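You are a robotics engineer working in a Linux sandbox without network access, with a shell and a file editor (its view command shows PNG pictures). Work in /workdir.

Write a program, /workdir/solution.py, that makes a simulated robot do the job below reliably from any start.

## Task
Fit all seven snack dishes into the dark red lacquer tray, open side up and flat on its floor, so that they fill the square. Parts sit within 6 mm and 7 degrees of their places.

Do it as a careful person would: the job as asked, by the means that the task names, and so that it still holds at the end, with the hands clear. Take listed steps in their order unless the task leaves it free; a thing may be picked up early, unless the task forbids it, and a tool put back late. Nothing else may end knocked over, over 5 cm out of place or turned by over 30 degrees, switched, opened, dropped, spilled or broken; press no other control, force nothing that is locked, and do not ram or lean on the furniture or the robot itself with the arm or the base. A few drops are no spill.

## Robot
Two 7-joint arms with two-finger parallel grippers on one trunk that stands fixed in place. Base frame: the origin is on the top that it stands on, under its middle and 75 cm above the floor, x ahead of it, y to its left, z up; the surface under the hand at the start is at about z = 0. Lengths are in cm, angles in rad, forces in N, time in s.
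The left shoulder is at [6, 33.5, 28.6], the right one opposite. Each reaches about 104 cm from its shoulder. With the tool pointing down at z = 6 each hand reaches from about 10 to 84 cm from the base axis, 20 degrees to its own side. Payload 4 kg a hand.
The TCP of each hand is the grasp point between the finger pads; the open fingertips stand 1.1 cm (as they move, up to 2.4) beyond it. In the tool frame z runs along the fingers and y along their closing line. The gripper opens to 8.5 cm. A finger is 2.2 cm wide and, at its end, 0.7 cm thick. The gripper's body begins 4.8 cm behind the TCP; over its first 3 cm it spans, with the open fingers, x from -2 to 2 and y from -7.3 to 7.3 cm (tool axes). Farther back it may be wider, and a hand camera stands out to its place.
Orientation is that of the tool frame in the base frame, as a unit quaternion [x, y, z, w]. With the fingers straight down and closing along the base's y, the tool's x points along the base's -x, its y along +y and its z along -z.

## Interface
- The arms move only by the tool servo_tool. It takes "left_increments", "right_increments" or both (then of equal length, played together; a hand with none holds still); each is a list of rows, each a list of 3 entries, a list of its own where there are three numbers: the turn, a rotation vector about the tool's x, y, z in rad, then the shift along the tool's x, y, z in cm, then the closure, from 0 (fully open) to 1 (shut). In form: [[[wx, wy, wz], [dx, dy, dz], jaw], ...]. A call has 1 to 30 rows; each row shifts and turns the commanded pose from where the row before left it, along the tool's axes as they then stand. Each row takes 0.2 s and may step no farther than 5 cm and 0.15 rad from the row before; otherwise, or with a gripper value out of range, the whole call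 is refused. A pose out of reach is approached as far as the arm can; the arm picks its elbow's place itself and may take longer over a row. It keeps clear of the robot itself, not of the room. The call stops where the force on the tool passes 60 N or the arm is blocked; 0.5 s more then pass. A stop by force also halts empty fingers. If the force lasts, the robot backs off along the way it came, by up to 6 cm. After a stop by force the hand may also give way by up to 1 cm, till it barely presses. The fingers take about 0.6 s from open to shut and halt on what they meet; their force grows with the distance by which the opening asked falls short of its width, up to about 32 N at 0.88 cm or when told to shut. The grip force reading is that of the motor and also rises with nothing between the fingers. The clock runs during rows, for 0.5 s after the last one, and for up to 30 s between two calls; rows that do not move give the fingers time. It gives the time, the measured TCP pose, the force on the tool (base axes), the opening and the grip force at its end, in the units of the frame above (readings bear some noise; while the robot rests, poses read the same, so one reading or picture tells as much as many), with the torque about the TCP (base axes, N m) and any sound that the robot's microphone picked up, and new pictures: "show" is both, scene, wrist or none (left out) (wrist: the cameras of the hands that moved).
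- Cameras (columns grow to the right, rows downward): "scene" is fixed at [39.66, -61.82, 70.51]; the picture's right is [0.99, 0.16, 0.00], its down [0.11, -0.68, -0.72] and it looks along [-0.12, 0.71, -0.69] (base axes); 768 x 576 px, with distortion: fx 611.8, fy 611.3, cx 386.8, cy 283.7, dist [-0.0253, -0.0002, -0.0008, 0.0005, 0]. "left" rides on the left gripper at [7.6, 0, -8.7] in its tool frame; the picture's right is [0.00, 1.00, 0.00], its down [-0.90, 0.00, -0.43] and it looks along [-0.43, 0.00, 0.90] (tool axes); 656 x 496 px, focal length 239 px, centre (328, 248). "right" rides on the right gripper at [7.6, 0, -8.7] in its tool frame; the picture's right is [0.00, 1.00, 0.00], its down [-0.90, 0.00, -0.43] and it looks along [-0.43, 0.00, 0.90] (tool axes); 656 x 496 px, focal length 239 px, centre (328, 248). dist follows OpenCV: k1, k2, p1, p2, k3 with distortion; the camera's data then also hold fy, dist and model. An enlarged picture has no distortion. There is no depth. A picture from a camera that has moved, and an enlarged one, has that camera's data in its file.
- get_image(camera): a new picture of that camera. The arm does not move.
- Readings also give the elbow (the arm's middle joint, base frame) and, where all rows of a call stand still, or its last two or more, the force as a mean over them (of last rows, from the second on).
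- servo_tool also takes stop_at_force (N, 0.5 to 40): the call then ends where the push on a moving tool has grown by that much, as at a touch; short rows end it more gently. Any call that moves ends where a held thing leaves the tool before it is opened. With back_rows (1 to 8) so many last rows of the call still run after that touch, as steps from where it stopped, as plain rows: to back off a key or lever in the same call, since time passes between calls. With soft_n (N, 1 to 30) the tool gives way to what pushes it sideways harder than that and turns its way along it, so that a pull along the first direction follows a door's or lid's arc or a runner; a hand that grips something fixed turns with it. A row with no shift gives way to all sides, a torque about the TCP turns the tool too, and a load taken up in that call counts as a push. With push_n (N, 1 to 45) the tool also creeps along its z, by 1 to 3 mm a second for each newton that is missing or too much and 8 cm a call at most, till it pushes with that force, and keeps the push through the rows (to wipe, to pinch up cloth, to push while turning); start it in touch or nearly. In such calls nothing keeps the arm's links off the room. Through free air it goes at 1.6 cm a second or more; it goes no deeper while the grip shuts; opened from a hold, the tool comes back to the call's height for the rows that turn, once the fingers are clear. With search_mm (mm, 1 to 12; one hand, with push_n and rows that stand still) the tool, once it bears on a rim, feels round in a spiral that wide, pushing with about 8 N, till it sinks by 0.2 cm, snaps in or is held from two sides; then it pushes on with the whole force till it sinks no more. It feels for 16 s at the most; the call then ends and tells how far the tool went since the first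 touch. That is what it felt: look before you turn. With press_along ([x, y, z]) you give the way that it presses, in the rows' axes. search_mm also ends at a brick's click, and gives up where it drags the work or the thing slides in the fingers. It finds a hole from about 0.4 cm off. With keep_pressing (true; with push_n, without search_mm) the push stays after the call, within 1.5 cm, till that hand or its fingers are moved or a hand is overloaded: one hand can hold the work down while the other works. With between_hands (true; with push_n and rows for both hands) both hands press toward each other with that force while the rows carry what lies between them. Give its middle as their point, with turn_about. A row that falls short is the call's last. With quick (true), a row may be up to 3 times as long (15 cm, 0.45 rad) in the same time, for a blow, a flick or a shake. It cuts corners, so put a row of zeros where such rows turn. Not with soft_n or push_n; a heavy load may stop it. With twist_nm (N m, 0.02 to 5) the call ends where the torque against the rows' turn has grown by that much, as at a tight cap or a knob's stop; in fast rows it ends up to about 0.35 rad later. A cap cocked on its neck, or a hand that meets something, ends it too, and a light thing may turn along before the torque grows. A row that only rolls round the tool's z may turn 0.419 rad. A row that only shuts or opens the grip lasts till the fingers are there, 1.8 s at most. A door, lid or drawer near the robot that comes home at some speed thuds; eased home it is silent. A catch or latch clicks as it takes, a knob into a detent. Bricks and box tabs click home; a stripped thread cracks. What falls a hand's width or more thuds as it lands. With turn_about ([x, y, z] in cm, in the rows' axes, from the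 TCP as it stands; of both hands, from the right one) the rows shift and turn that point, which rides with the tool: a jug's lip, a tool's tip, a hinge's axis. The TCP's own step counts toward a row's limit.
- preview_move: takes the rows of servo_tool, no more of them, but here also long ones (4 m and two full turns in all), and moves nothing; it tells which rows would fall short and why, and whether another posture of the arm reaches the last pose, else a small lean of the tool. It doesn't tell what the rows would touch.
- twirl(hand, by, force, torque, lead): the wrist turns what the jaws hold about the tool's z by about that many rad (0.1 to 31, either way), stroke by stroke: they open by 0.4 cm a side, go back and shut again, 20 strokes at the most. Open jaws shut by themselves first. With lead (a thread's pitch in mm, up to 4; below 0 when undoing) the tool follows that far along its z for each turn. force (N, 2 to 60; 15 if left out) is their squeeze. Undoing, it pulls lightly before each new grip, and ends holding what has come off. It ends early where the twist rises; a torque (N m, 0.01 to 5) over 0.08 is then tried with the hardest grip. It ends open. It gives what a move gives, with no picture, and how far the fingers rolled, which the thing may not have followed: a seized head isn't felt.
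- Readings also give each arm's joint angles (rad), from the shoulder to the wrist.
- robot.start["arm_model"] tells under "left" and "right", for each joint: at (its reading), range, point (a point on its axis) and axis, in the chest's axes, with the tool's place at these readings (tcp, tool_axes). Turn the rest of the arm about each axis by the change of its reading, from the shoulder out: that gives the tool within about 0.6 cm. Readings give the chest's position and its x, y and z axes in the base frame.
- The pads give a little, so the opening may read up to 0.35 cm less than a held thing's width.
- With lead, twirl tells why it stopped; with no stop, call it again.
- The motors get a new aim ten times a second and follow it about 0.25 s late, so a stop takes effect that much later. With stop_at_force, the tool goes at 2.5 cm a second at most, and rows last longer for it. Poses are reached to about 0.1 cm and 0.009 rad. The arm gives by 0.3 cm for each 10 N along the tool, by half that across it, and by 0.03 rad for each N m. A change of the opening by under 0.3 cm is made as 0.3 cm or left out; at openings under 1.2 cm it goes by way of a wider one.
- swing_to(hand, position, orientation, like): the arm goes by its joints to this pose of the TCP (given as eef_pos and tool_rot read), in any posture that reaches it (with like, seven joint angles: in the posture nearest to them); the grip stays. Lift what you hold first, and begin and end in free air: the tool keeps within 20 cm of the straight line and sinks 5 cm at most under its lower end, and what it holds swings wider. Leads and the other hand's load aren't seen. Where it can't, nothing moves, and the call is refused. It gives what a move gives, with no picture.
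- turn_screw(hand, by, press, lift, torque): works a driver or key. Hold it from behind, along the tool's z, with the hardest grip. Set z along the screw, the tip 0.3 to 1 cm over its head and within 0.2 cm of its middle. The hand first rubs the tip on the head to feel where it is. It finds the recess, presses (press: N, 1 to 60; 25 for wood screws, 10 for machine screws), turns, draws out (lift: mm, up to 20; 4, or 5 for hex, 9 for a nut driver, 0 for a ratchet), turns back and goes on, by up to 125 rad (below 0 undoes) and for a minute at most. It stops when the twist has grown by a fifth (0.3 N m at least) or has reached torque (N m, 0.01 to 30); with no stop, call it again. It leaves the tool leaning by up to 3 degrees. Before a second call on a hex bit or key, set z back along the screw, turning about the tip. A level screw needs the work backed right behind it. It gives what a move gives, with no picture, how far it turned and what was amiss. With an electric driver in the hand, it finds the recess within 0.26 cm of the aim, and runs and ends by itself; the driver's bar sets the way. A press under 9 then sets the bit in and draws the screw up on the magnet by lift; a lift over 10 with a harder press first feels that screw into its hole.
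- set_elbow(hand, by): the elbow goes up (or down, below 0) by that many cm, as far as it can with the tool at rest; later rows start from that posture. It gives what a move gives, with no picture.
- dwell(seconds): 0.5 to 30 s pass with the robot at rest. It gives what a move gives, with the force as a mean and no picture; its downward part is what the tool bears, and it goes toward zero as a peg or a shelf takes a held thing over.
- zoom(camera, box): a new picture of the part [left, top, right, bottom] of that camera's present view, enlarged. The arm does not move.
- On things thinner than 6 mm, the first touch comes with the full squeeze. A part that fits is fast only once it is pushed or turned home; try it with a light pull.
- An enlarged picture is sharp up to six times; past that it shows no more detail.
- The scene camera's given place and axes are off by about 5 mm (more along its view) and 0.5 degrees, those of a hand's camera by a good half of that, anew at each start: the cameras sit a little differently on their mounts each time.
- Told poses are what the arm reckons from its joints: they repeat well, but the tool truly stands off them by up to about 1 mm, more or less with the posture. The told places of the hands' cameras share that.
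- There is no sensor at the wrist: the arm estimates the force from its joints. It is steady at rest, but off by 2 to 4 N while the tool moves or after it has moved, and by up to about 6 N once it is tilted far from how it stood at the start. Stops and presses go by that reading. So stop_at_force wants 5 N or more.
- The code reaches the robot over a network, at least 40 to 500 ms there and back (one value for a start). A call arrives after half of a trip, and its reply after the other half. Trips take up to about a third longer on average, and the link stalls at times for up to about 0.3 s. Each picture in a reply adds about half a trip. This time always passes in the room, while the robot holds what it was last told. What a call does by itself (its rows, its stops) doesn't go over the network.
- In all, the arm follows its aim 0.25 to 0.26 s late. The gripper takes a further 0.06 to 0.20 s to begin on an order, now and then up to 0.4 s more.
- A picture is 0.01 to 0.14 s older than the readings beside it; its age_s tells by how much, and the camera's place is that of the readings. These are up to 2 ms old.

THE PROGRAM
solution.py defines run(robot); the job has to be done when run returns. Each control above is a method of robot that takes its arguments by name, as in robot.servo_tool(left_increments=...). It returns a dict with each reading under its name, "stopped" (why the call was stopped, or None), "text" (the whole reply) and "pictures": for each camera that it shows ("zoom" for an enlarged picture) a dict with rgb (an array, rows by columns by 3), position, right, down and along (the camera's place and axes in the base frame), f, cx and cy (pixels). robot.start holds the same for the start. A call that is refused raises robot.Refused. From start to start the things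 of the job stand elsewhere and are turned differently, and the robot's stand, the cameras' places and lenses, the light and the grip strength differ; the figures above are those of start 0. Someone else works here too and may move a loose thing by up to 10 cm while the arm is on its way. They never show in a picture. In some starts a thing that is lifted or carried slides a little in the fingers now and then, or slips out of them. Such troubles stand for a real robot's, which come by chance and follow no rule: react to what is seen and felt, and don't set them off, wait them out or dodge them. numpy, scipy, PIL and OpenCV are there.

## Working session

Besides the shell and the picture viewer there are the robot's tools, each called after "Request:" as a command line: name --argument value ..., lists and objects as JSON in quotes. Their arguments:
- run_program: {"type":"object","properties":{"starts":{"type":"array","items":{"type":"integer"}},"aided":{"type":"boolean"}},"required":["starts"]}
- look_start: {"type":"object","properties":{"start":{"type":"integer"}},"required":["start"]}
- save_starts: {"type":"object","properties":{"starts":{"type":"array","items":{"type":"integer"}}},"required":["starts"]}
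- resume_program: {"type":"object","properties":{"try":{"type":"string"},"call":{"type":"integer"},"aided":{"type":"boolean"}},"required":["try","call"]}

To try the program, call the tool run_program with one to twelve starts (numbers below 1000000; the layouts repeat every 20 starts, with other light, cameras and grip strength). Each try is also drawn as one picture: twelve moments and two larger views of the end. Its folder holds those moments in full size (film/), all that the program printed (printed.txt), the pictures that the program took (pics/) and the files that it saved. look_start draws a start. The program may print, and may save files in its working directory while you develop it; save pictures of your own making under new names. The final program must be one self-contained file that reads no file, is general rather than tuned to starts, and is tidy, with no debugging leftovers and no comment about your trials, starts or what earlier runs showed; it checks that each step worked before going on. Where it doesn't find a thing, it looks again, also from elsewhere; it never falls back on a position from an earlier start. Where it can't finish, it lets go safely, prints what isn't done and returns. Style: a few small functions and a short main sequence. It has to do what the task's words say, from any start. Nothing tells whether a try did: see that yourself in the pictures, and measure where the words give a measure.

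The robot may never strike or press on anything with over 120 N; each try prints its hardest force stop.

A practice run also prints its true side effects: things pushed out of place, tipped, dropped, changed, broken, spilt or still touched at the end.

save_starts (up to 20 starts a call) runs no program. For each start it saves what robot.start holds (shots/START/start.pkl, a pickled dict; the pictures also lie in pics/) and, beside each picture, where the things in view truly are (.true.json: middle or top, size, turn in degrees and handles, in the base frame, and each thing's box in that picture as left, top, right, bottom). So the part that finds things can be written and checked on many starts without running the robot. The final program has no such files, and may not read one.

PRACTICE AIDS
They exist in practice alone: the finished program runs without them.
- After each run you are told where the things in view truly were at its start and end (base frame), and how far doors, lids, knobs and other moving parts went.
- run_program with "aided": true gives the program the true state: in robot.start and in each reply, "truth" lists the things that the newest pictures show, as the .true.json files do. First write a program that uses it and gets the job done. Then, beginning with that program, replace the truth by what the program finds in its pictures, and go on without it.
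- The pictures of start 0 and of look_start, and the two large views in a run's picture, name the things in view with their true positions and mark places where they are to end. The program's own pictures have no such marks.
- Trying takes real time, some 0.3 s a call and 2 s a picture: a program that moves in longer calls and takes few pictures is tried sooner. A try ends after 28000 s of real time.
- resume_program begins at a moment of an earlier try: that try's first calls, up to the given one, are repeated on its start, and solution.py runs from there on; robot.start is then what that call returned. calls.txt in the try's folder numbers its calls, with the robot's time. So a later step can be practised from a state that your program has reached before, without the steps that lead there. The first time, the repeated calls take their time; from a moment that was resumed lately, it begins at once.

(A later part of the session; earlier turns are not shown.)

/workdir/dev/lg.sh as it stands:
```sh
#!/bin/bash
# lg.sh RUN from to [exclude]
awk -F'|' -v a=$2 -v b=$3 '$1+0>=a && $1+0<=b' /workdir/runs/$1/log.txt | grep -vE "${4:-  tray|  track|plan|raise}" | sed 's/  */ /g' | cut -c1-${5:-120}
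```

```bash
cd /workdir/dev; ./build.sh; wc -l final.py; cat build.sh; sed -n 1,420p final.py
```

```text
1347 final.py
#!/bin/bash
# dev/sol.py: with logging; dev/final.py: without
cd /workdir/src; cat [a-z]_*.py ../dev/devtail.py > ../dev/sol.py; cat [a-z]_*.py | grep -v 'LOG(' > ../dev/final.py
"""Fits the seven tangram snack dishes into the lacquer tray.

Every dish and the tray carry a gold rim. The hand cameras find these rims and fit them to a
fraction of a millimetre. A dish is pinched by one wall, carried low, lined up with its
neighbours and the tray as seen in one picture, lowered, released and checked.
Lengths are in cm, angles in rad, and poses are 4 x 4 matrices in the base frame.
"""
from collections import Counter, defaultdict, namedtuple
from functools import cached_property, lru_cache
from itertools import product

import cv2
import numpy as np
from numpy.linalg import inv, norm
from scipy.ndimage import gaussian_filter1d
from scipy.optimize import minimize
from scipy.spatial.transform import Rotation

UNIT = 5.2                      # a quarter of the side of the tangram square
DISH_HEIGHT, DISH_FLOOR, DISH_INSET, DISH_WALL, DISH_ROUNDING = 2.8, 0.4, 0.1, 0.31, 0.7
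DISH_FLARE = 0.052              # the walls lean outward by this angle
TRAY_FLOOR, TRAY_HEIGHT, TRAY_INNER, TRAY_OUTER = 0.7, 1.8, 10.7, 11.25
LAYOUT = [("large", [(0, 0), (4, 0), (2, 2)]),
          ("large", [(0, 4), (0, 0), (2, 2)]),
          ("medium", [(2, 4), (4, 2), (4, 4)]),
          ("small", [(4, 0), (4, 2), (3, 1)]),
          ("small", [(3, 3), (1, 3), (2, 2)]),
          ("square", [(2, 2), (3, 1), (4, 2), (3, 3)]),
          ("slanted", [(1, 3), (3, 3), (2, 4), (0, 4)])]
HUES = {"large": -2.0, "medium": 2.55, "small": 1.3, "square": -0.3, "slanted": 0.62}
WOOD_TINT = 0.14, 0.21
CLUTTER_HEIGHT = 7.5            # other things on the top are lower than this


# ---------------------------------------------------------------- geometry

def frame(x=0.0, y=0.0, z=0.0, yaw=0.0):
    c, s = np.cos(yaw), np.sin(yaw)
    return np.array([[c, -s, 0, x], [s, c, 0, y], [0, 0, 1, z], [0, 0, 0, 1.0]])


def motion(delta):
    """Pose(s) from six numbers each: a shift and a rotation vector."""
    delta = np.asarray(delta, float)
    pose = np.tile(np.eye(4), delta.shape[:-1] + (1, 1))
    pose[..., :3, :3] = Rotation.from_rotvec(delta[..., 3:]).as_matrix()
    pose[..., :3, 3] = delta[..., :3]
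    return pose


def difference(a, b):
    """The six numbers that lead from pose a to pose b, in the axes of a."""
    step = inv(a) @ b
    return np.r_[step[:3, 3], Rotation.from_matrix(step[:3, :3]).as_rotvec()]


def apply(pose, points):
    return points @ np.swapaxes(pose[..., :3, :3], -1, -2) + pose[..., None, :3, 3]


def raised(pose, height):
    return frame(z=height) @ pose


def heading(pose):
    return np.arctan2(-pose[..., 0, 1], pose[..., 1, 1])


def levelled(pose, height):
    return frame(*pose[:2, 3], height, heading(pose))


def wrap(angle):
    return (angle + np.pi) % (2 * np.pi) - np.pi


def unit(v):
    return v / np.maximum(norm(v, axis=-1, keepdims=True), 1e-9)


def at_height(xy, z):
    return np.concatenate([xy, np.full(xy.shape[:-1] + (1,), float(z))], axis=-1)


class Shape:
    """A convex dish or tray about the middle of its underside, with points along its gold rim."""

    def __init__(self, name, corners, inset=DISH_INSET, rounding=DISH_ROUNDING, height=DISH_HEIGHT,
                 rim_inset=0.257, rim_height=2.675, rim_radius=0.15):
        self.name, self.height, self.rim_radius = name, height, rim_radius
        self.cell = (np.array(corners) - np.mean(corners, axis=0)) * UNIT
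        self.along = unit(np.roll(self.cell, -1, axis=0) - self.cell)
        self.out = self.along[:, ::-1] * [1, -1]
        self.reach = (self.cell * self.out).sum(1) - inset
        bisector = self.out + np.roll(self.out, 1, axis=0)
        core = self.cell - (inset + rounding) * bisector / (bisector * self.out).sum(1, keepdims=True)
        rim, tangents, outline, self.sides = [], [], [], []
        for a, b, along, out, before in zip(core, np.roll(core, -1, axis=0), self.along, self.out,
                                            np.roll(self.out, 1, axis=0)):
            line = np.linspace(a, b, int(np.clip(norm(b - a) / 0.5, 10, 24)))
            rim.append(line + out * (inset + rounding - rim_inset))
            tangents.append(np.tile(along, (len(line), 1)))
            outline.append(a + rounding * unit(np.linspace(before, out, 7)[1:-1]))
            outline.append(line + out * rounding)
            self.sides.append(rim[-1][[0, -1]])
        self.rim = at_height(np.vstack(rim), rim_height)
        self.tangents = at_height(np.vstack(tangents), 0)
        self.outline = at_height(np.vstack(outline), 0)
        *incentre, _ = np.linalg.lstsq(at_height(self.out, 1), self.reach, rcond=None)[0]
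        lengths = norm(np.roll(self.cell, -1, axis=0) - self.cell, axis=1)
        self.flower, self.flower_radius = np.r_[incentre, DISH_FLOOR], 0.68 * (lengths @ self.reach / lengths.sum() - 0.71)

    def heights(self, pose):
        """The heights of points round the underside."""
        return apply(pose, self.outline)[:, 2]

    def offset(self, a, b):
        """How far the corners at one pose lie, at most, from those at another."""
        corners = at_height(self.cell, 0)
        return norm(apply(a, corners)[:, None] - apply(b, corners), axis=-1).min(1).max()

    def distance(self, pose, points):
        """How far points lie outside the side walls (negative inside)."""
        return (apply(inv(pose), points)[..., :2] @ self.out.T - self.reach).max(-1)

    def parting(self, pose, points):
        """How far all the points together lie beyond one of the side walls."""
        return (apply(inv(pose), points)[:, :2] @ self.out.T - self.reach).min(0).max()

    def cut_by(self, pose, points):
        """Whether some of these points lie well below the rim on either side of a wall."""
        gaps = self.distance(pose, points)[apply(inv(pose), points)[:, 2] < self.height - 0.6]
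        return gaps.min(initial=0) < -0.9 and gaps.max(initial=0) > 0.5

    def hides(self, pose, points, eye, margin=0.3):
        """Which points, lower than this shape's top, lie behind it as seen from the eye."""
        points, eye = apply(inv(pose), points), apply(inv(pose), eye[None])
        faces = np.vstack([at_height(self.out, 0), [0, 0, 1], [0, 0, -1]])
        room = np.r_[self.reach + margin, self.height, 0] - points @ faces.T
        rate = (eye - points) @ faces.T + 1e-9
        enter = np.where(rate < 0, room / rate, 0).max(-1)
        leave = np.where(rate > 0, room / rate, 1).min(-1)
        return (enter < leave) & (points[..., 2] < self.height - 0.5)


SHAPES = {name: Shape(name, corners) for name, corners in LAYOUT}
TRAY = Shape("tray", [(0, 0), (4, 0), (4, 4), (0, 4)], 2 * UNIT - TRAY_OUTER, 0.9, TRAY_HEIGHT,
             rim_inset=-0.583, rim_height=TRAY_HEIGHT, rim_radius=0.1)


# ---------------------------------------------------------------- seeing

FLAT = np.array([1.0, 1.0, 0.05, 0.003, 0.003, 0.2])    # leeway of a thing that stands on a surface
STEADY = np.array([0.1, 0.1, 0.05, 0.003, 0.003, 0.02])  # the same, where it was seen a moment ago
ROUGH = np.array([1.0, 1.0, 0.5, 0.01, 0.01, 0.2])      # the same, seen by a camera that is not yet calibrated
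LOOSE = np.array([1.0, 1.0, 1.0, 0.2, 0.2, 0.2])        # leeway of a thing that may lie any way
NUDGES = np.array([[x, y, z / 2, 0, 0, yaw / 5] for x, y, z, yaw in product((0, -1, 1), repeat=4)])
GRIPPER_EDGE = (0.125, 0.155, 0.345, 1.5), (0.06, 0.29, 0.29, 1.07)     # outline of the shut gripper, in rays


class Camera:
    """A hand camera; `error` is its true pose relative to the told one."""

    def __init__(self):
        self.error, self.calibrated, self.tries = np.eye(4), False, 0


class View:
    """One picture of a hand camera, taken at this opening of the jaws."""

    def __init__(self, picture, camera, opening):
        self.camera, self.opening, self.told = camera, opening, np.eye(4)
        self.told[:3, :3] = Rotation.from_matrix(
            np.c_[picture["right"], picture["down"], picture["along"]]).as_matrix()
        self.told[:3, 3] = picture["position"]
        self.focal, self.centre = picture["f"], np.array([picture["cx"], picture["cy"]]) - 0.5
        self.rgb = cv2.GaussianBlur(picture["rgb"].astype(np.float32), (0, 0), 0.6)
        red, green, blue = cv2.split(self.rgb)
        light = cv2.GaussianBlur(green, (0, 0), 12)
        self.yellow = (green - blue) / np.sqrt((green + blue + 20) * (light + 20) / 2)
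        glare = np.clip((cv2.dilate(red, np.ones((3, 3))) - 243) / 9, 0, 1)
        glint = glare * np.minimum(cv2.morphologyEx(green, cv2.MORPH_TOPHAT, np.ones((11, 11))) / 90, 0.75)
        self.gold = np.maximum(self.yellow, glint)
        ridge = cv2.morphologyEx(cv2.GaussianBlur(self.gold, (0, 0), 0.7), cv2.MORPH_TOPHAT, np.ones((13, 13)))
        self.ridge = cv2.GaussianBlur(cv2.dilate(np.clip(ridge / 0.13 - 0.55, 0, 1), np.ones((3, 3))), (0, 0), 1)

    @cached_property
    def edges(self):
        return list(gold_edges(self))

    @property
    def pose(self):
        return self.told @ self.camera.error

    @property
    def eye(self):
        return self.pose[:3, 3]

    def rays(self, points):
        local = (points - self.eye) @ self.pose[:3, :3]
        return local[..., :2] / np.maximum(local[..., 2:], 1e-3)

    def pixels(self, points):
        return self.rays(points) * self.focal + self.centre

    def sample(self, image, points, how=cv2.INTER_LINEAR):
        pixels = np.clip(self.pixels(points), -9, 9999).astype(np.float32)
        return cv2.remap(image, pixels, None, how)

    def shows(self, points):
        """Which points lie within the picture and beside or between the fingers."""
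        rays = self.rays(points)
        pixels = rays * self.focal + self.centre
        inside = ((pixels > 6) & (pixels < np.array(self.gold.shape[::-1]) - 7)).all(-1)
        side = abs(rays[..., 0]) - self.opening / 22
        return inside & (rays[..., 1] < np.where(side < -0.035, 0.7, np.interp(side, *GRIPPER_EDGE)))

    def ground(self, pixels, height):
        """Where the rays through these pixels meet a level plane."""
        rays = at_height((pixels - self.centre) / self.focal, 1) @ self.pose[:3, :3].T
        return self.eye + rays * (height - self.eye[2]) / np.minimum(rays[..., 2:], -1e-3)


class Rims:
    """The rim points of one or several things that move as one body."""

    def __init__(self, parts):
        self.parts, self.up = parts, parts[0][1][:3, 2:3]
        self.points = np.vstack([apply(pose, shape.rim) for shape, pose in parts])
        self.tangents = np.vstack([shape.tangents @ pose[:3, :3].T for shape, pose in parts])
        self.radii = np.concatenate([np.full(len(shape.rim), shape.rim_radius) for shape, _ in parts])
        self.yellow = np.concatenate([np.full(len(shape.rim), shape.name == "small") for shape, _ in parts])

    def facing(self, view, poses, points):
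        """Which of these rim points lie in the picture and are seen from the open side."""
        return view.shows(points) & ((unit(view.eye - points) @ (poses[..., :3, :3] @ self.up))[..., 0] > 0.12)

    def visible(self, view, pose, others):
        points = apply(pose, self.points)
        seen = self.facing(view, pose, points) & (unit(view.eye - points)[:, 2] > 0.45)
        for shape, place in [(s, pose @ p) for s, p in self.parts if s is not TRAY] + list(others):
            seen &= ~shape.hides(place, points, view.eye)
        return seen


def trace(view, points, tangents, radii, merged, span):
    """Seeks the gold band across each rim point; gives the way across, its offset and its contrast.

    Where the band is `merged` with a yellow wall outside it, only its inner edge counts.
    """
    across = unit(np.cross(tangents, points - view.eye))
    step = 0.025
    offsets = np.arange(-round(span / step) - 12, round(span / step) + 13) * step
    lines = points[:, None] + offsets[:, None] * across[:, None]
    profile = sum(view.sample(view.gold, lines + shift * tangents[:, None], cv2.INTER_CUBIC)
                  for shift in (-0.18, -0.06, 0.06, 0.18)) / 4
    slope = gaussian_filter1d(profile, 1.5, axis=1, order=1) / step
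    middles = np.arange(12, len(offsets) - 12)
    width = np.round(radii / step).astype(int)[:, None]
    rise = np.maximum(np.take_along_axis(slope, middles - width, 1), 0)
    fall = np.maximum(-np.take_along_axis(slope, middles + width, 1), 0)
    band = np.where(merged[:, None], fall, np.sqrt(rise * fall) + 0.1 * (rise + fall))
    best = (band * (1 - 0.3 * (offsets[middles] / span) ** 2)).argmax(1)
    pixel = norm(points - view.eye, axis=1) / view.focal
    return across, offsets[middles][best] - 0.6 * pixel * merged, band[np.arange(len(best)), best] * np.maximum(15 * pixel, 1)


def find_flower(view, shape, pose, span):
    """Where the middle of the flower on a dish's floor is seen, or None."""
    step, pixel = 0.025, view.pixels(apply(pose, shape.flower[None]))[0]
    if shape is TRAY or pixel.min() < 0 or (pixel > view.gold.shape[::-1]).any():
        return None
    inner, play = round(0.5 * shape.flower_radius / step), round(span / step)
    grid = np.moveaxis(np.mgrid[-inner - play:inner + play + 1, -inner - play:inner + play + 1], 0, -1) * step
    points = apply(pose, at_height(grid, 0) + shape.flower)
    heart = -np.clip(norm(grid[play:-play, play:-play], axis=-1) / shape.flower_radius, 0.22, 0.38)
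    match = cv2.matchTemplate(view.sample(view.yellow, points), heart.astype(np.float32), cv2.TM_CCOEFF_NORMED)
    row, column = np.unravel_index(match.argmax(), match.shape)
    return points[inner + row, inner + column] if match.max() > 0.7 else None


def observe(view, rims, pose, others, span):
    """The rim points and flowers that a view shows, each with a plane through the camera that holds it."""
    seen = rims.visible(view, pose, others)
    if not seen.any():
        return np.zeros((0, 3)), np.zeros((0, 3)), 0
    points, tangents = apply(pose, rims.points[seen]), rims.tangents[seen] @ pose[:3, :3].T
    outside = np.cross(unit(view.eye - points), tangents) @ (pose[:3, :3] @ rims.up)[:, 0] > 0.2
    across, offsets, contrast = trace(view, points, tangents, rims.radii[seen], rims.yellow[seen] & outside, span)
    planes = np.cross(tangents, points + offsets[:, None] * across - view.eye)[contrast > 0.6]
    points = rims.points[seen][contrast > 0.6]
    for shape, place in rims.parts:
        flower = find_flower(view, shape, pose @ place, span)
        if flower is not None:
            points = np.vstack([points, apply(place, np.tile(shape.flower, (8, 1)))])
            planes = np.vstack([planes, np.tile(np.cross(np.eye(3)[:2], flower - view.eye), (4, 1))])
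    return points, unit(planes) @ view.pose[:3, :3], len(points) + (contrast <= 0.6).sum()


def equations(view, pose, points, planes):
    """Distances of rim points from their planes, their spread, and their rates with body and camera."""
    relative = inv(view.pose) @ pose
    in_camera, in_body = apply(relative, points), planes @ relative[:3, :3]
    rates = np.c_[in_body, np.cross(points, in_body), -planes, -np.cross(in_camera, planes)]
    return (in_camera * planes).sum(1), 0.015 + 0.25 * norm(in_camera, axis=1) / view.focal, rates


def fit(views, rims, guess, leeway, others=(), spans=(0.5, 0.25, 0.15), calibrate=False, start=None):
    """Fits a body's pose to the views; gives it with the share of the visible rim that agrees."""
    camera, pose = views[0].camera, guess if start is None else start
    weights = 1 / np.r_[leeway, [0.5] * 3, [0.01] * 3] ** 2
    free = 12 if calibrate else 6
    for span in spans:
        observations = [observe(view, rims, pose, others, span) for view in views]
        for tolerance in (span / 2, span / 4, 0, 0):
            errors, spread, rates = map(np.concatenate, zip(*(
                equations(view, pose, points, planes) for view, (points, planes, _) in zip(views, observations))))
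            trust = 0.25 / spread ** 2 / (1 + (errors / np.maximum(1.5 * spread, tolerance)) ** 2)
            drift = np.r_[difference(guess, pose), difference(np.eye(4), camera.error)]
            matrix = rates.T @ (rates * trust[:, None]) + np.diag(weights)
            step = -np.linalg.solve(matrix[:free, :free], (rates.T @ (errors * trust) + weights * drift)[:free])
            pose = pose @ motion(step[:6])
            if calibrate:
                camera.error = camera.error @ motion(step[6:])
    agree = abs(errors) < 2.5 * spread
    pinned = np.linalg.eigvalsh(rates[agree, :2].T @ rates[agree, :2] + 0.02 * np.diag(weights[:2]))[0] > 1.5
    return pose, (1 if pinned else 0.58) * agree.sum() / max(sum(count for _, _, count in observations), 15)


def promising(views, rims, poses, count):
    """The few poses, well apart, whose rims fall best on gold lines."""
    scores, marks = np.zeros(len(poses)), rims.points[::2]
    for view, start in product(views, range(0, len(poses), 5000)):
        points = apply(poses[start:start + 5000], marks)
        shown = rims.facing(view, poses[start:start + 5000], points)
        scores[start:start + 5000] += np.where(shown, view.sample(view.ridge, points), 0.3).mean(1)
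    chosen, points = [], apply(poses, marks[::5])
    while len(chosen) < count and scores.max(initial=0) > 0.4 * len(views):
        best = scores.argmax()
        chosen.append(poses[best])
        scores[norm(points - points[best], axis=2).max(1) < 0.6] = 0
    return chosen


def gold_edges(view):
    """The straight edges of gold lines in a picture, as pairs of pixels."""
    edges = cv2.createLineSegmentDetector().detect(np.clip(view.gold * 170 + 40, 0, 255).astype(np.uint8))[0]
    for pixels in [] if edges is None else edges.reshape(-1, 2, 2):
        line = view.ground(np.linspace(*pixels, 8), DISH_HEIGHT)
        if (1.8 < norm(line[0] - line[-1]) < 25 and unit(view.eye - line[-1])[2] > 0.5
                and view.sample(view.ridge, line[None]).mean() > 0.3):
            yield pixels


def laid_along(shape, a, b, rolls=(0,)):
    """Poses that lay one side of a shape's rim along the edge from a to b, rolled about it by these angles."""
    run = unit(b - a)
    edge = frame(*(a + b) / 2, np.arctan2(run[1], run[0])) @ motion([0, 0, 0, 0, -np.arcsin(run[2]), 0])
    poses = []
    for (start, end), along in zip(shape.sides, shape.along):
        side = inv(frame(*(start + end) / 2, shape.rim[0, 2], np.arctan2(along[1], along[0])))
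        play = (norm(end - start) - norm(b - a)) / 2 + 1.2
        steps = [[shift, -shape.rim_radius, 0, roll, 0, 0] for shift in np.arange(-play, play, 0.3) for roll in rolls]
        poses += list(edge @ motion(steps) @ side) if steps else []
    return poses


def tint_of(rgb):
    """How red and how yellow colours are, whatever their brightness."""
    return np.log((rgb[..., :2] + 4) / (rgb[..., 1:] + 4)) - [0.04, 0.08]


def has_hue(tint, shape):
    hue = np.arctan2(tint[..., 1], tint[..., 0])
    return (norm(tint, axis=-1) > 0.1) & (abs(wrap(hue - HUES[shape.name])) < 0.5)


def right_colour(view, shape, pose):
    """Whether the floor that shows through the opening has the colour of this shape."""
    opening = at_height(np.mgrid[-12:12:0.3, -12:12:0.3].reshape(2, -1).T, shape.height)
    opening = opening[shape.distance(np.eye(4), opening) < -0.55]
    rays = opening - apply(inv(pose), view.eye[None])
    floor = opening + rays * (DISH_FLOOR - shape.height) / rays[:, 2:]
    floor = apply(pose, floor[shape.distance(np.eye(4), floor) < -0.6])
    floor = floor[view.shows(floor)]
    if len(floor) < 4:
        return False
    rgb = view.sample(view.rgb, floor[None])[0]
    return has_hue(np.median(tint_of(rgb[rgb[:, 2] <= np.median(rgb[:, 2])]), axis=0), shape)


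def among(shape, pose, things):
    """Whether a dish at this pose is one of these things."""
    return any(other is shape and shape.offset(pose, place) < 2.5 for other, place in things)


def detect(view, shape, level=0.0, leeway=FLAT, others=(), contents=()):
    """The things of this shape that the view shows standing at this height, best first, as (share, pose)."""
    rims, found = Rims([(shape, np.eye(4)), *contents]), []
    poses = [pose for pixels in view.edges for pose in laid_along(shape, *view.ground(pixels[::-1], level + shape.rim[0, 2]))]
    for guess in promising([view], rims, np.reshape(poses, (-1, 4, 4)), 8):
        pose, share = fit([view], rims, guess, leeway, others, spans=(0.7, 0.4, 0.25))
        if shape is TRAY or right_colour(view, shape, pose):
            found.append((share * min(1, 0.5 + 0.6 * rims.visible(view, pose, others).mean()), pose))
    return sorted(found, key=lambda item: -item[0])


def detect_tilted(views, shape, near, others):
    """The best fit, as (share, pose), of a dish that may lie tilted or on other things near a point."""
    rims, poses, levels = Rims([(shape, np.eye(4))]), [], np.arange(0.2, 8, 0.6)
    for view in views:
        known = np.vstack([view.pixels(apply(pose, other.rim)) for other, pose in others])
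        for pixels in view.edges:
            line = np.linspace(*pixels, 5)
            if (norm(view.ground(line, DISH_HEIGHT) - near, axis=1).min() > 14
                    or norm(line[:, None] - known, axis=2).min(1).max() < 5):
                continue
            for first, last in product(levels, levels):
                a, b = view.ground(pixels[1:], first)[0], view.ground(pixels[:1], last)[0]
                if first == last:
```

```bash
cd /workdir/dev; ./lg.sh 020_start118 150 182 | cut -c1-260 | head -80
```

```text
152|219 transfer large 1 left 55 1.425 False
159|228 gripped 0.350 [-0.012 0.034 -0.064 -0.003 0.001 -0.001]
161|230 held 1.000 [ 0.026 0.035 0.004 -0.008 -0.007 -0.005] 
161|230 seat [-7.089 -0.044] 0.274
163|233 held 1.000 [ 0.043 0.099 -0.096 -0.006 0.02 -0.003] 
163|233 line up [ 0.023 -0.019 1.599 -0.001 -0.027 -0.004] [-0.046 -0.001 0.03 -0. 0.003 -0.001]
165|234 held 1.000 [-0.115 0.115 -0.75 0.093 -0.01 -0.01 ] SLID
165|234 line up [ 0.135 -0.104 0.669 -0.099 0.029 0.005] [-0.11 0.013 -0.007 0.001 0.006 0.003]
167|236 held 0.936 [ 0.084 0.049 -0.209 -0.021 0.008 0.002] SLID
167|236 line up [-0.182 0.213 -0.535 0.115 -0.018 -0.01 ] [-0.017 -0.019 0.006 0. 0.001 0. ]
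169|237 held 1.000 [-0.117 0.116 -0.763 0.085 -0.017 -0.01 ] SLID
169|237 line up [ 0.202 -0.145 0.568 -0.107 0.025 0.01 ] [-0.04 -0.025 0.027 0.001 0.003 0.003]
171|238 held 0.957 [ 0.049 0.1 -0.144 -0.012 0.032 -0.008] SLID
171|238 line up [-0.129 0.149 -0.625 0.097 -0.049 -0. ] [-0.079 0.014 0.063 0.001 0.002 0. ]
173|240 held 1.000 [-0.108 0.123 -0.693 0.092 -0.001 -0.012] SLID
173|240 line up [ 0.169 -0.096 0.561 -0.104 0.033 0.001] [-0.001 0.003 0.017 -0.002 0.002 -0.001]
175|242 put aside [ 21. -24. 0.] -1.571
179|249 held 1.000 [ 0.029 0.042 0.059 0.001 -0.011 -0.009] SLID
180|254 STOPPED servo_tool stopped in row 17 (left hand): the force on the tool changed by as much as was asked; the com
180|254 lose large [ 20.839 -23.85 -0.132]
```

```bash
cd /workdir/dev; sed -n 420,860p final.py
```

```text
                if first == last:
                    poses += laid_along(shape, a, b, np.linspace(-1.15, 1.15, 19))
                elif min(first, last) > 1.9 and abs(first - last) < 0.65 * norm(b - a):
                    poses += laid_along(shape, a, b, np.linspace(-0.7, 0.7, 9))
    poses = np.reshape(poses, (-1, 4, 4))
    lowest = apply(poses, shape.outline[::6])[..., 2].min(1)
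    poses = poses[(lowest > -0.7) & (lowest < TRAY_FLOOR + DISH_HEIGHT + 0.7)]
    fits = [fit(views, rims, guess, LOOSE, others, spans=(0.7, 0.5, 0.3, 0.2)) for guess in promising(views, rims, poses, 25)]
    fits = [(share, pose) for pose, share in fits if any(right_colour(view, shape, pose) for view in views)
            and not any(other.cut_by(place, apply(pose, shape.outline)) for other, place in others)
            and not among(shape, pose, others)]
    return max(fits, key=lambda item: item[0], default=(0, None))


def detect_toppled(views, shape, near, others):
    """The best fit, as (share, pose), of a dish that stands on one of its walls near a point.

    Its walls must show their colour, which ends at its underside, and its open side must show the rim.
    """
    rim, out = shape.rim[::3], np.cross(shape.tangents[::3], [0, 0, 1])
    rings = [rim] + [at_height(rim[:, :2], height) + 0.1 * out for height in (-0.5, 0.5, 2.2)]
    glazes = []
    for view in views:
        tint = tint_of(view.rgb)
        glaze = np.float32(has_hue(tint, shape) & (norm(tint - WOOD_TINT, axis=-1) > 0.25))
        for pose in [pose for other, pose in others if other is shape]:
            twin = view.pixels(apply(pose, np.vstack([shape.outline, shape.rim])))
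            cv2.fillConvexPoly(glaze, cv2.convexHull(np.int32(twin.clip(-999, 1999))), 0)
        glazes.append(cv2.GaussianBlur(glaze, (0, 0), 2))

    def agreement(poses):
        edge, beyond, low, high = (apply(poses, ring) for ring in rings)
        total = count = 0
        for view, glaze in zip(views, glazes):
            sight = unit(view.eye - edge) @ poses[:, :3, :3] * view.shows(edge)[..., None]
            walls, opening = (sight * out).sum(-1) > 0.4, sight[..., 2] > 0.15
            colour = np.minimum(view.sample(glaze, low), view.sample(glaze, high)) - view.sample(glaze, beyond)
            total += (walls * colour + 0.5 * opening * view.sample(view.ridge, edge)).sum(1)
            count += (walls + 0.5 * opening).sum(1)
        return total / np.maximum(count, 0.25 * len(rim) * len(views))

    spots = at_height(np.mgrid[-12:12.1:0.8, -12:12.1:0.8].reshape(2, -1).T + near[:2], 0)
    for other, pose in others:
        spots = spots[(other.distance(pose, spots) > 0.5) | (other is TRAY)]
    spots, found = motion(np.c_[spots, 0 * spots]), []
    for along, normal, reach in zip(shape.along, shape.out, shape.reach):
        wall = frame(*normal * (reach - 0.07), DISH_HEIGHT / 2, np.arctan2(*along[::-1]))
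        rest = motion([0, 0, 0, np.pi / 2 - DISH_FLARE, 0, 0]) @ inv(wall)
        for yaw in np.arange(24) * np.pi / 12:
            poses = spots @ frame(yaw=yaw)
            for size in (0.5, 0.25, 0.12):
                poses = poses[agreement(poses @ rest).argmax()] @ motion(size * NUDGES)
            shares = agreement(poses @ rest)
            found.append((shares.max(), poses[shares.argmax()] @ rest))
    return max(found, key=lambda item: item[0])


class Room:
    """Where the bare top has been seen. The walls stand at its far and left edges."""

    CELL, ORIGIN = 0.5, np.array([-20.0, -60.0])

    def __init__(self):
        self.posts = np.zeros((0, 3))
        self.grid = at_height(np.moveaxis(np.mgrid[:240, :320], 0, -1) * self.CELL + self.ORIGIN, 0)
        self.seen, self.wood = np.zeros((2, 240, 320))
        self.low = np.zeros((240, 320), bool)
        self.walls, self.space = np.zeros(2), self.seen

    def add(self, view, things=()):
        """Takes in a view; the top under and behind the known things counts as open."""
        shown = view.shows(self.grid) & (unit(view.eye - self.grid)[..., 2] > 0.4)
        rgb = view.sample(cv2.blur(view.rgb, (3, 3)), self.grid) + 4
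        tint = np.log(rgb[..., :2] / rgb[..., 1:])
        warmth = tint.sum(-1)
        warm = shown & (tint.min(-1) > 0.03) & (abs(tint[..., 0] - tint[..., 1]) < 0.3)
        if warm.sum() < 500:
            return
        wood = np.median(tint[warm & (warmth >= np.median(warmth[warm]))], axis=0)
        self.seen += shown
        self.wood += warm & (warmth > 0.66 * wood.sum()) & (norm(tint - wood, axis=-1) < 0.55 * norm(wood))
        for shape, pose in things:
            self.low |= shape.distance(pose, self.grid) < 1.5
        for axis in (0, 1):
            wood, seen = self.wood.sum(1 - axis), self.seen.sum(1 - axis)
            lines = np.flatnonzero((wood > 0.3 * seen) & (wood > 20))
            self.walls[axis] = self.ORIGIN[axis] + self.CELL * lines.max(initial=0)
        blocked = ((self.wood <= 0.15 * self.seen) & (self.seen > 0) & ~self.low).astype(np.uint8)
        blocked = cv2.morphologyEx(blocked, cv2.MORPH_OPEN, cv2.getStructuringElement(cv2.MORPH_ELLIPSE, (11, 11)))
        self.space = cv2.distanceTransform(1 - blocked, cv2.DIST_L2, 5) * self.CELL

    def cells(self, points):
        cells = np.round((points[..., :2] - self.ORIGIN) / self.CELL).astype(int)
        return tuple(np.moveaxis(np.clip(cells, 0, np.array(self.seen.shape) - 1), -1, 0))

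    def bare(self, points):
        return (self.wood > 0.3 * self.seen)[self.cells(points)]

    def clearance(self, points, radii=0.0):
        """Distance of balls from the walls and the robot's posts and, low down, from things on the top."""
        xy = points[..., :2]
        clutter = np.where(points[..., 2] - radii < CLUTTER_HEIGHT, self.space[self.cells(points)], 99)
        posts = (norm(xy[..., None, :] - self.posts[:, :2], axis=-1) - self.posts[:, 2]).min(-1)
        return np.minimum(np.minimum((self.walls - xy).min(-1), posts) - radii, np.maximum(clutter - radii - 1, 0.51))


# ---------------------------------------------------------------- moving

UPPER_ARM, FOREARM, WRIST, FINGERTIP = 42.1, 31.4, 30.95, 2.4
WIDE, AJAR, SHUT = 0.5, 0.79, 1.0    # closures of the jaws: 4.3 cm open, 1.8 cm open, and shut
HAND = np.array([[0, 0, 1.2, 1.8], [0, 3.2, -2.5, 1.6], [0, -3.2, -2.5, 1.6], [0, 4.5, -5.5, 2.2],
                 [0, -4.5, -5.5, 2.2], [8.4, 0, -9.8, 2.7], [-4.5, 0, -11, 3.2], [5, 0, -17, 4.5],
                 [0, 0, -WRIST, 7]])    # balls round the hand: tool x, y, z and radius
DOWN = motion([0, 0, 0, 0, np.pi, 0])
IMPOSSIBLE = 100.0              # a cost from which on a pose or a plan is ruled out


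def ramp(value, fine, limit):
    """A cost that is 0 at `fine`, rises to 4 at `limit` and rules out what lies beyond."""
    part = np.maximum((value - fine) / (limit - fine), 0)
    return np.where(part > 1, IMPOSSIBLE * part, 4 * part ** 2)


class Arm:
    """One arm: what it reaches, and its moves."""

    def __init__(self, robot, hand, room):
        self.robot, self.hand, self.room = robot, hand, room
        self.model, self.chest = robot.start["arm_model"][hand], np.array(robot.start["chest position"])
        self.shoulder = self.chest + self.model["point"][1]
        self.sense = np.sign(self.model["axis"][6][2])
        self.camera, self.jaw = Camera(), AJAR
        self.read(robot.start)
        self.mount = inv(self.pose) @ View(robot.start["pictures"][hand], self.camera, self.opening).told

    def read(self, reply, aim=None):
        """Takes in a reply; `aim` is the pose that was commanded, if the move got there."""
        self.pose = frame(*reply[self.hand + "_eef_pos"])
        self.pose[:3, :3] = Rotation.from_quat(reply[self.hand + "_tool_rot"]).as_matrix()
        self.joints, self.elbow = np.array(reply[self.hand + "_joint angles"]), np.array(reply[self.hand + "_elbow"])
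        self.opening = reply[self.hand + "_opening"]
        lag = np.ones(6) if aim is None or reply["stopped"] else difference(aim, self.pose)
        arrived = norm(lag[:3]) < 0.6 and norm(lag[3:]) < 0.04
        self.aim = aim @ motion(lag / 12) if arrived else self.pose
        return arrived

    def look(self):
        view = View(self.robot.get_image(camera=self.hand)["pictures"][self.hand], self.camera, self.opening)
        self.pose = view.told @ inv(self.mount)
        return view

    def posture(self, tools):
        """With the elbow up: the wrist's distance and bearing, its bend and its roll, and the elbow."""
        line = tools[..., :3, 3] - WRIST * tools[..., :3, 2] - self.shoulder
        distance, way = norm(line, axis=-1, keepdims=True), unit(line)
        cosine = np.clip((UPPER_ARM ** 2 + distance ** 2 - FOREARM ** 2) / (2 * UPPER_ARM * distance), -1, 1)
        upper = UPPER_ARM * (way * cosine + unit([0, 0, 1] - way * way[..., 2:]) * np.sqrt(1 - cosine ** 2))
        x, y, z = np.einsum("...i,...ij->j...", unit(line - upper), tools[..., :3, :3])
        return (distance[..., 0], np.arctan2(way[..., 1], way[..., 0]), np.arccos(np.clip(z, -1, 1)),
                np.arctan2(y, x), self.shoulder + upper)

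    def twist(self, tools):
        """How far the wrist has to roll to come to these tool poses."""
        return abs(self.posture(tools)[3] - self.sense * self.joints[6])

    def strain(self, tools):
        """The cost of tool poses: near the ends of the joints, or near something in the room."""
        distance, _, bend, roll, elbow = self.posture(tools)
        balls = apply(tools, HAND[:, :3])
        room, height = self.room.clearance(balls, HAND[:, 3]).min(-1), (balls[..., 1:, 2] - HAND[1:, 3]).min(-1)
        return (ramp(distance, 29, 25.2) + ramp(distance, 67, 72.5) + ramp(abs(roll), 2.4, 2.95)
                + ramp(bend, 0.5, 0.15) + ramp(bend, 1.7, 2.0) + ramp(room, 4, 0.5) + ramp(height, 3.8, 2)
                + ramp(self.room.walls[1] - elbow[..., 1], 10.3, 8.4))

    def route(self, start, goal, load=None, below=()):
        """The cheapest of some bowed ways between two tool poses, as (cost, poses).

        `load` is the shape in the hand with its pose there; passing over things `below` costs extra.
        """
        _, bearings, _, rolls, _ = self.posture(np.array([start, goal]))
        roll = self.sense * self.joints[6] if start is self.aim else rolls[0]
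        rough = rolls[1] - roll + bearings[1] - bearings[0]
        turn = rough + wrap(heading(goal) - heading(start) - rough)
        pivot = frame(*load[1][:3, 3]) if load else np.eye(4)
        first, last = start @ pivot, goal @ pivot
        lean = Rotation.from_matrix((inv(first) @ frame(yaw=-turn) @ last)[:3, :3]).as_rotvec()
        time = np.linspace(0, 1, 41)[:, None]
        bows = [np.zeros(3)] + [size * frame(yaw=k * np.pi / 4)[:3, 0] for size in (5, 11) for k in range(8)]
        ways, extra = [], []
        for begin, end in [(0, 1), (0.3, 1), (0, 0.7), (0.6, 1), (0, 0.4), (0.3, 0.7)]:
            part = np.clip((time - begin) / (end - begin), 0, 1)
            turned = motion(part * [0, 0, 0, 0, 0, turn]) @ first @ motion(part * np.r_[0, 0, 0, lean])
            for bow in bows:
                turned[:, :3, 3] = first[:3, 3] + time * (last - first)[:3, 3] + np.sin(np.pi * time) * bow
                ways.append(turned @ inv(pivot))
                extra.append(0.05 * norm(bow) + 0.2 * (1 - end + begin))
        ways = np.array(ways)
        costs = self.strain(ways)
        if load:
            outline = apply(ways @ load[1], load[0].outline[::4])
            costs += ramp(self.room.clearance(outline).min(-1), 1.5, -1)
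            for shape, pose in below:
                costs += 3 * (shape.distance(pose, outline) < 0).mean(-1)
        costs = costs[:, 1:-1].mean(1) + extra
        return costs.min(), ways[costs.argmin()]

    def rows(self, way, pace):
        """Poses along a way that lie no more than a row apart."""
        steps = np.array([difference(a, b) for a, b in zip(way[:-1], way[1:])])
        lengths = np.maximum(norm(steps[:, :3], axis=1) / pace, norm(steps[:, 3:], axis=1) / 0.135) + 1e-9
        marks = np.r_[0, np.cumsum(lengths)]
        places = np.interp(np.linspace(0, marks[-1], int(np.ceil(marks[-1])) + 1)[1:], marks, np.arange(len(way)))
        whole = np.minimum(places.astype(int), len(steps) - 1)
        return [way[i] @ motion(steps[i] * (place - i)) for i, place in zip(whole, places)]

    def servo(self, poses, **options):
        steps = [difference(a, b) for a, b in zip([self.aim] + poses, poses)]
        rows = [[step[3:].tolist(), step[:3].tolist(), self.jaw] for step in steps]
        return self.read(self.robot.servo_tool(**{self.hand + "_increments": rows}, **options), poses[-1])

    def move(self, goal, pace=2.0, **options):
        """A short straight move; tells whether it got there."""
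        return self.servo(self.rows([self.aim, goal], pace)[:29] + [goal], **options)

    def feel(self, goal, force):
        """A slow straight move that ends at a touch; tells whether it got there."""
        start = self.aim
        if self.move(goal, pace=0.35, stop_at_force=force):
            return True
        way = difference(start, goal)
        reached = start @ motion(way * (difference(start, self.pose)[:3] @ way[:3]) / (way[:3] @ way[:3]))
        if norm((reached - self.pose)[:3, 3]) < 0.2:
            self.aim = reached
        return False

    def travel(self, goal, load=None, below=()):
        """A long move through free air, with the elbow kept up; tells whether it got there."""
        poses = self.rows(self.route(self.aim, goal, load, below)[1], 3.0 if load else 4.0) + [goal]
        while poses:
            elbows = self.posture(np.array([self.pose] + poses[:15]))[4][:, 1]
            elbows += max(self.elbow[1] - elbows[0], 0) + 0.5 * np.arange(len(elbows))     # the elbow drifts
            count = max(np.cumprod(elbows[1:] < self.room.walls[1] - 9.5).sum(), 2)
            if not self.servo(poses[:count]):
                return False
            poses = poses[count:]
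            stray = self.elbow - self.posture(self.pose)[4]
            if norm(stray) > 5 or stray[1] > max(0.6, 0.5 * (self.room.walls[1] - self.elbow[1] - 10)):
                self.raise_elbow()
        return True

    def raise_elbow(self):
        _, bearing, _, roll, _ = self.posture(self.pose)
        like = self.joints * [0, 1, 0, 1, 0, 1, 0]
        like[0] = self.sense * bearing
        like[6] = np.clip(self.joints[6] + wrap(self.sense * roll - self.joints[6]), -3, 3)
        self.swing(self.aim, like)

    def swing(self, goal, like):
        try:
            return self.read(self.robot.swing_to(
                hand=self.hand, position=goal[:3, 3].tolist(), like=[float(angle) for angle in like],
                orientation=Rotation.from_matrix(goal[:3, :3]).as_quat().tolist()), goal)
        except self.robot.Refused:
            return False

    def take_posture(self, joints):
        pose = frame(*self.model["tcp"])
        pose[:3, :3] = np.transpose(self.model["tool_axes"])
        for axis, point, angle in list(zip(self.model["axis"], self.model["point"], joints - self.model["at"]))[::-1]:
            pose = motion(np.r_[point, angle * np.array(axis)]) @ frame(*-np.array(point)) @ pose
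        return self.swing(frame(*self.chest) @ pose, joints)

    def set_jaw(self, closure):
        self.jaw = closure
        self.servo([self.aim])

    def holding(self):
        return self.jaw == SHUT and 0.18 < self.opening < 0.7

    def rise(self, height):
        if self.aim[2, 3] < height:
            self.move(raised(self.aim, height - self.aim[2, 3]))

    def ready(self):
        """Holds the hand high over the top, fingers down."""
        return self.take_posture(np.array([0.45, 0.1, 0, 1.75, 0, 1.29, np.clip(self.joints[6], -2.6, 2.6)]))

    def park(self):
        """Raises the arm out of the other one's way."""
        self.ready()
        return self.take_posture(np.array([0.12, -0.25, 0, 1.45, 0, 0.95, self.joints[6]]))


# ---------------------------------------------------------------- planning

GRIP_DEPTHS = 1.9, 1.4          # of the fingertips under the dish's rim; the second stays above the tray's rim
HOVER = 6.5                     # height of the hand over its grip on arrival
CARRY = 5.5                     # a carried dish clears the full tray even if it slides down in the fingers
SPREAD = 1.018                  # shares out the tray's play among the gaps
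FINGERS = np.array([[x, y, z] for x in (-1.1, 0, 1.1) for y in (-1.75, -0.9, 0.9, 1.75) for z in (1.2, FINGERTIP)])

Step = namedtuple("Step", "dish arm grip slot seat cost")


def seats_of(name, corners):
    """The poses in the tray that put a shape on these corners; more than one if it is symmetric."""
    shape, corners = SHAPES[name], (np.array(corners) - 2) * UNIT
    middle, seats = corners.mean(0), []
    for start in range(len(corners)):
        turned = np.roll(corners, -start, axis=0) - middle
        yaw = np.arctan2(*(turned[1] - turned[0])[::-1]) - np.arctan2(*shape.along[0][::-1])
        if np.allclose(apply(frame(yaw=yaw), at_height(shape.cell, 0))[:, :2], turned):
            seats.append(frame(*middle * SPREAD, TRAY_FLOOR, yaw))
    return seats


def grips_of(shape):
    """The ways to pinch a wall, as tool poses on the dish, and how awkward each is."""
    grips, costs = [], []
    for along, out, reach in zip(shape.along, shape.out, shape.reach):
        for depth, shift, flip, tilt in product(GRIP_DEPTHS, (0, -1.5, 1.5, -3, 3), (0, np.pi), (0, -0.2, 0.2, -0.38, 0.38)):
            rim = frame(*out * (reach - DISH_WALL / 2), DISH_HEIGHT, np.arctan2(*along[::-1]))
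            tip = rim @ motion([shift, 0, 0, DISH_FLARE, 0, 0]) @ frame(z=0.8 * abs(tilt) - depth, yaw=flip)
            grip = tip @ DOWN @ motion([0, 0, 0, 0, tilt, 0]) @ frame(z=-FINGERTIP)
            inner = apply(grip, FINGERS)
            if shape.distance(np.eye(4), inner[inner[:, :2] @ out < reach]).max() < -DISH_WALL - 0.4:
                grips.append(grip)
                costs.append(0.3 * reach + 0.5 * abs(shift) + 8 * abs(tilt) + 0.8 * (GRIP_DEPTHS[0] - depth))
    return np.array(grips), np.array(costs)


GRIPS = {shape: grips_of(shape) for shape in SHAPES.values()}
SLOTS = [(SHAPES[name], seats_of(name, corners)) for name, corners in LAYOUT]


def grips_across(shape, pose):
    """Tool poses that take a dish on its side from above, between its underside and its rim."""
    outline, across = apply(pose @ frame(z=DISH_HEIGHT / 2), shape.outline), pose[:3, 2]
    tool, down = frame(*outline[outline[:, 2] > outline[:, 2].max() - 0.5].mean(0)), unit(across * across[2] - [0, 0, 1])
    tool[:3, :3] = np.c_[np.cross(across, down), across, down]
    return np.array([tool @ frame(z=1.6, yaw=flip) @ motion([0, 0, 0, 0, tilt, 0]) @ frame(z=-FINGERTIP)
                     for tilt in (0, -0.3, 0.3) for flip in (0, np.pi)])


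def reach_costs(arm, shape, pose):
    """What it costs an arm to come to each grip on a dish at this pose."""
    tools = pose @ GRIPS[shape][0]
    lean = np.arccos(np.clip(-tools[:, 2, 2], -1, 1))
    return np.maximum(arm.strain(tools), arm.strain(raised(tools, HOVER))) + ramp(lean, 0.4, 0.9)


def finger_costs(shape, pose, things):
    """How near the fingers come to other things at each grip on a dish at this pose."""
    fingers = apply(pose @ GRIPS[shape][0], FINGERS)
    costs = ramp(fingers[..., 2].min(-1), 0.6, 0.2)
    for other, place in things:
        gap = other.distance(place, fingers)
        if other is TRAY:
            gap = abs(gap + 0.25) - 0.25
        lower = apply(inv(place), fingers)[..., 2] < other.height + 0.1
        costs += ramp(np.where(lower, gap, 9).min(-1), 0.7, 0.15)
    return costs


@lru_cache(maxsize=None)
def hindrance(slot, index):
    """For a seat, the finger costs of its grips: a row for each other dish in the tray, and one for the tray."""
    shape, seats = SLOTS[slot]
    things = [(other, places[0]) for other, places in SLOTS] + [(TRAY, np.eye(4))]
    return np.array([finger_costs(shape, seats[index], [thing]) for thing in things])


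def plan(arms, active, tray, placed, picks, urgent=frozenset()):
    """The cheapest order in which to fill the free slots, the urgent dishes first, as (cost, steps).

    `picks` gives, for each loose dish and arm, the costs of the grips where the dish lies now.
    """
    choices = []
    for slot, (shape, seats) in enumerate(SLOTS):
        dishes = [dish for dish in picks if dish.shape is shape and slot not in placed]
        for (index, seat), arm in product(enumerate(seats), arms if dishes else ()):
            costs = reach_costs(arm, shape, tray @ seat)
            choices += [(dish, slot, index, arm, costs + picks[dish][arm]) for dish in dishes]

    @lru_cache(maxsize=None)
    def finish(dishes, filled, last_arm):
        best = (np.inf if dishes else 0.0, ())
        for dish, slot, index, arm, costs in choices:
            if dish in (dishes & urgent or dishes) and slot not in filled:
                costs = costs + hindrance(slot, index)[[*filled, -1]].sum(0)
                rest, steps = finish(dishes - {dish}, filled | {slot}, arm)
                total = min(costs.min(), IMPOSSIBLE) + rest + 0.5 * (arm is not last_arm)
                if total < best[0]:
                    best = total, (Step(dish, arm, costs.argmin(), slot, SLOTS[slot][1][index], costs.min()), *steps)
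        return best

    return finish(frozenset(picks), frozenset(placed), active)


def gap_between(shape, pose, other, place):
    """The distance between two dishes' walls, seen from above (negative if they overlap)."""
    return max(other.parting(place, apply(pose, shape.outline)), shape.parting(pose, apply(place, other.outline)))


def best_seat(shape, seat, neighbours):
    """The pose near a seat that keeps a dish farthest from its neighbours and the tray's walls."""
    def crowding(step):
        pose = seat @ frame(step[0], step[1], 0, step[2] / 6)
        gaps = [gap_between(shape, pose, *neighbour) for neighbour in neighbours]
        gaps += list(TRAY_INNER - np.r_[apply(pose, shape.outline).max(0)[:2], -apply(pose, shape.outline).min(0)[:2]])
        stray = max(norm(pose[:2, 3] - seat[:2, 3] / SPREAD) - 0.2, 0)
        return np.log(np.exp(-np.array(gaps) / 0.06).sum()) + 8 * step @ step + 150 * stray ** 2
    step = minimize(crowding, np.zeros(3), method="Powell", options={"xtol": 0.01, "ftol": 0.01}).x
    return seat @ frame(step[0], step[1], 0, step[2] / 6)


def viewpoints(point, height, aside=0):
    """Tool poses, all round, from which the hand camera looks down on a point."""
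    return np.array([frame(*point[:2], height, yaw) @ DOWN @ frame(-2, aside) for yaw in np.arange(12) * np.pi / 6])


def vantages(arm, point, count, aside):
    """A few tool poses, a quarter turn apart, that are easy to take and look down on or near a point."""
    offsets = np.array(list(product((0, -4, 4, -8, 8), repeat=2)))
    poses = np.array([viewpoints(point[:2] + offset, 16, aside) for offset in offsets])
    costs = arm.strain(poses) + 0.05 * (offsets ** 2).sum(1, keepdims=True)
    poses, costs = poses[costs.argmin(0), np.arange(12)], costs.min(0)
    runs = (np.arange(12)[:, None] + 3 * np.arange(count)) % 12
    run = runs[(costs[runs].sum(1) + 0.3 * arm.twist(poses)[runs].min(1)).argmin()]
    run = run[costs[run] <= max(costs[run].min(), IMPOSSIBLE)]
    run = run[np.argsort(arm.posture(poses[run])[3])]
    return poses[run if arm.twist(poses[run[0]]) < arm.twist(poses[run[-1]]) else run[::-1]]


# ---------------------------------------------------------------- keeping track

SURE, LIKELY = 0.86, 0.7        # share of a rim that must agree: of a new find, of a thing in its known place
FINE = (0.25, 0.15, 0.15)       # search spans that do not reach a neighbour's rim


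class Dish:
```

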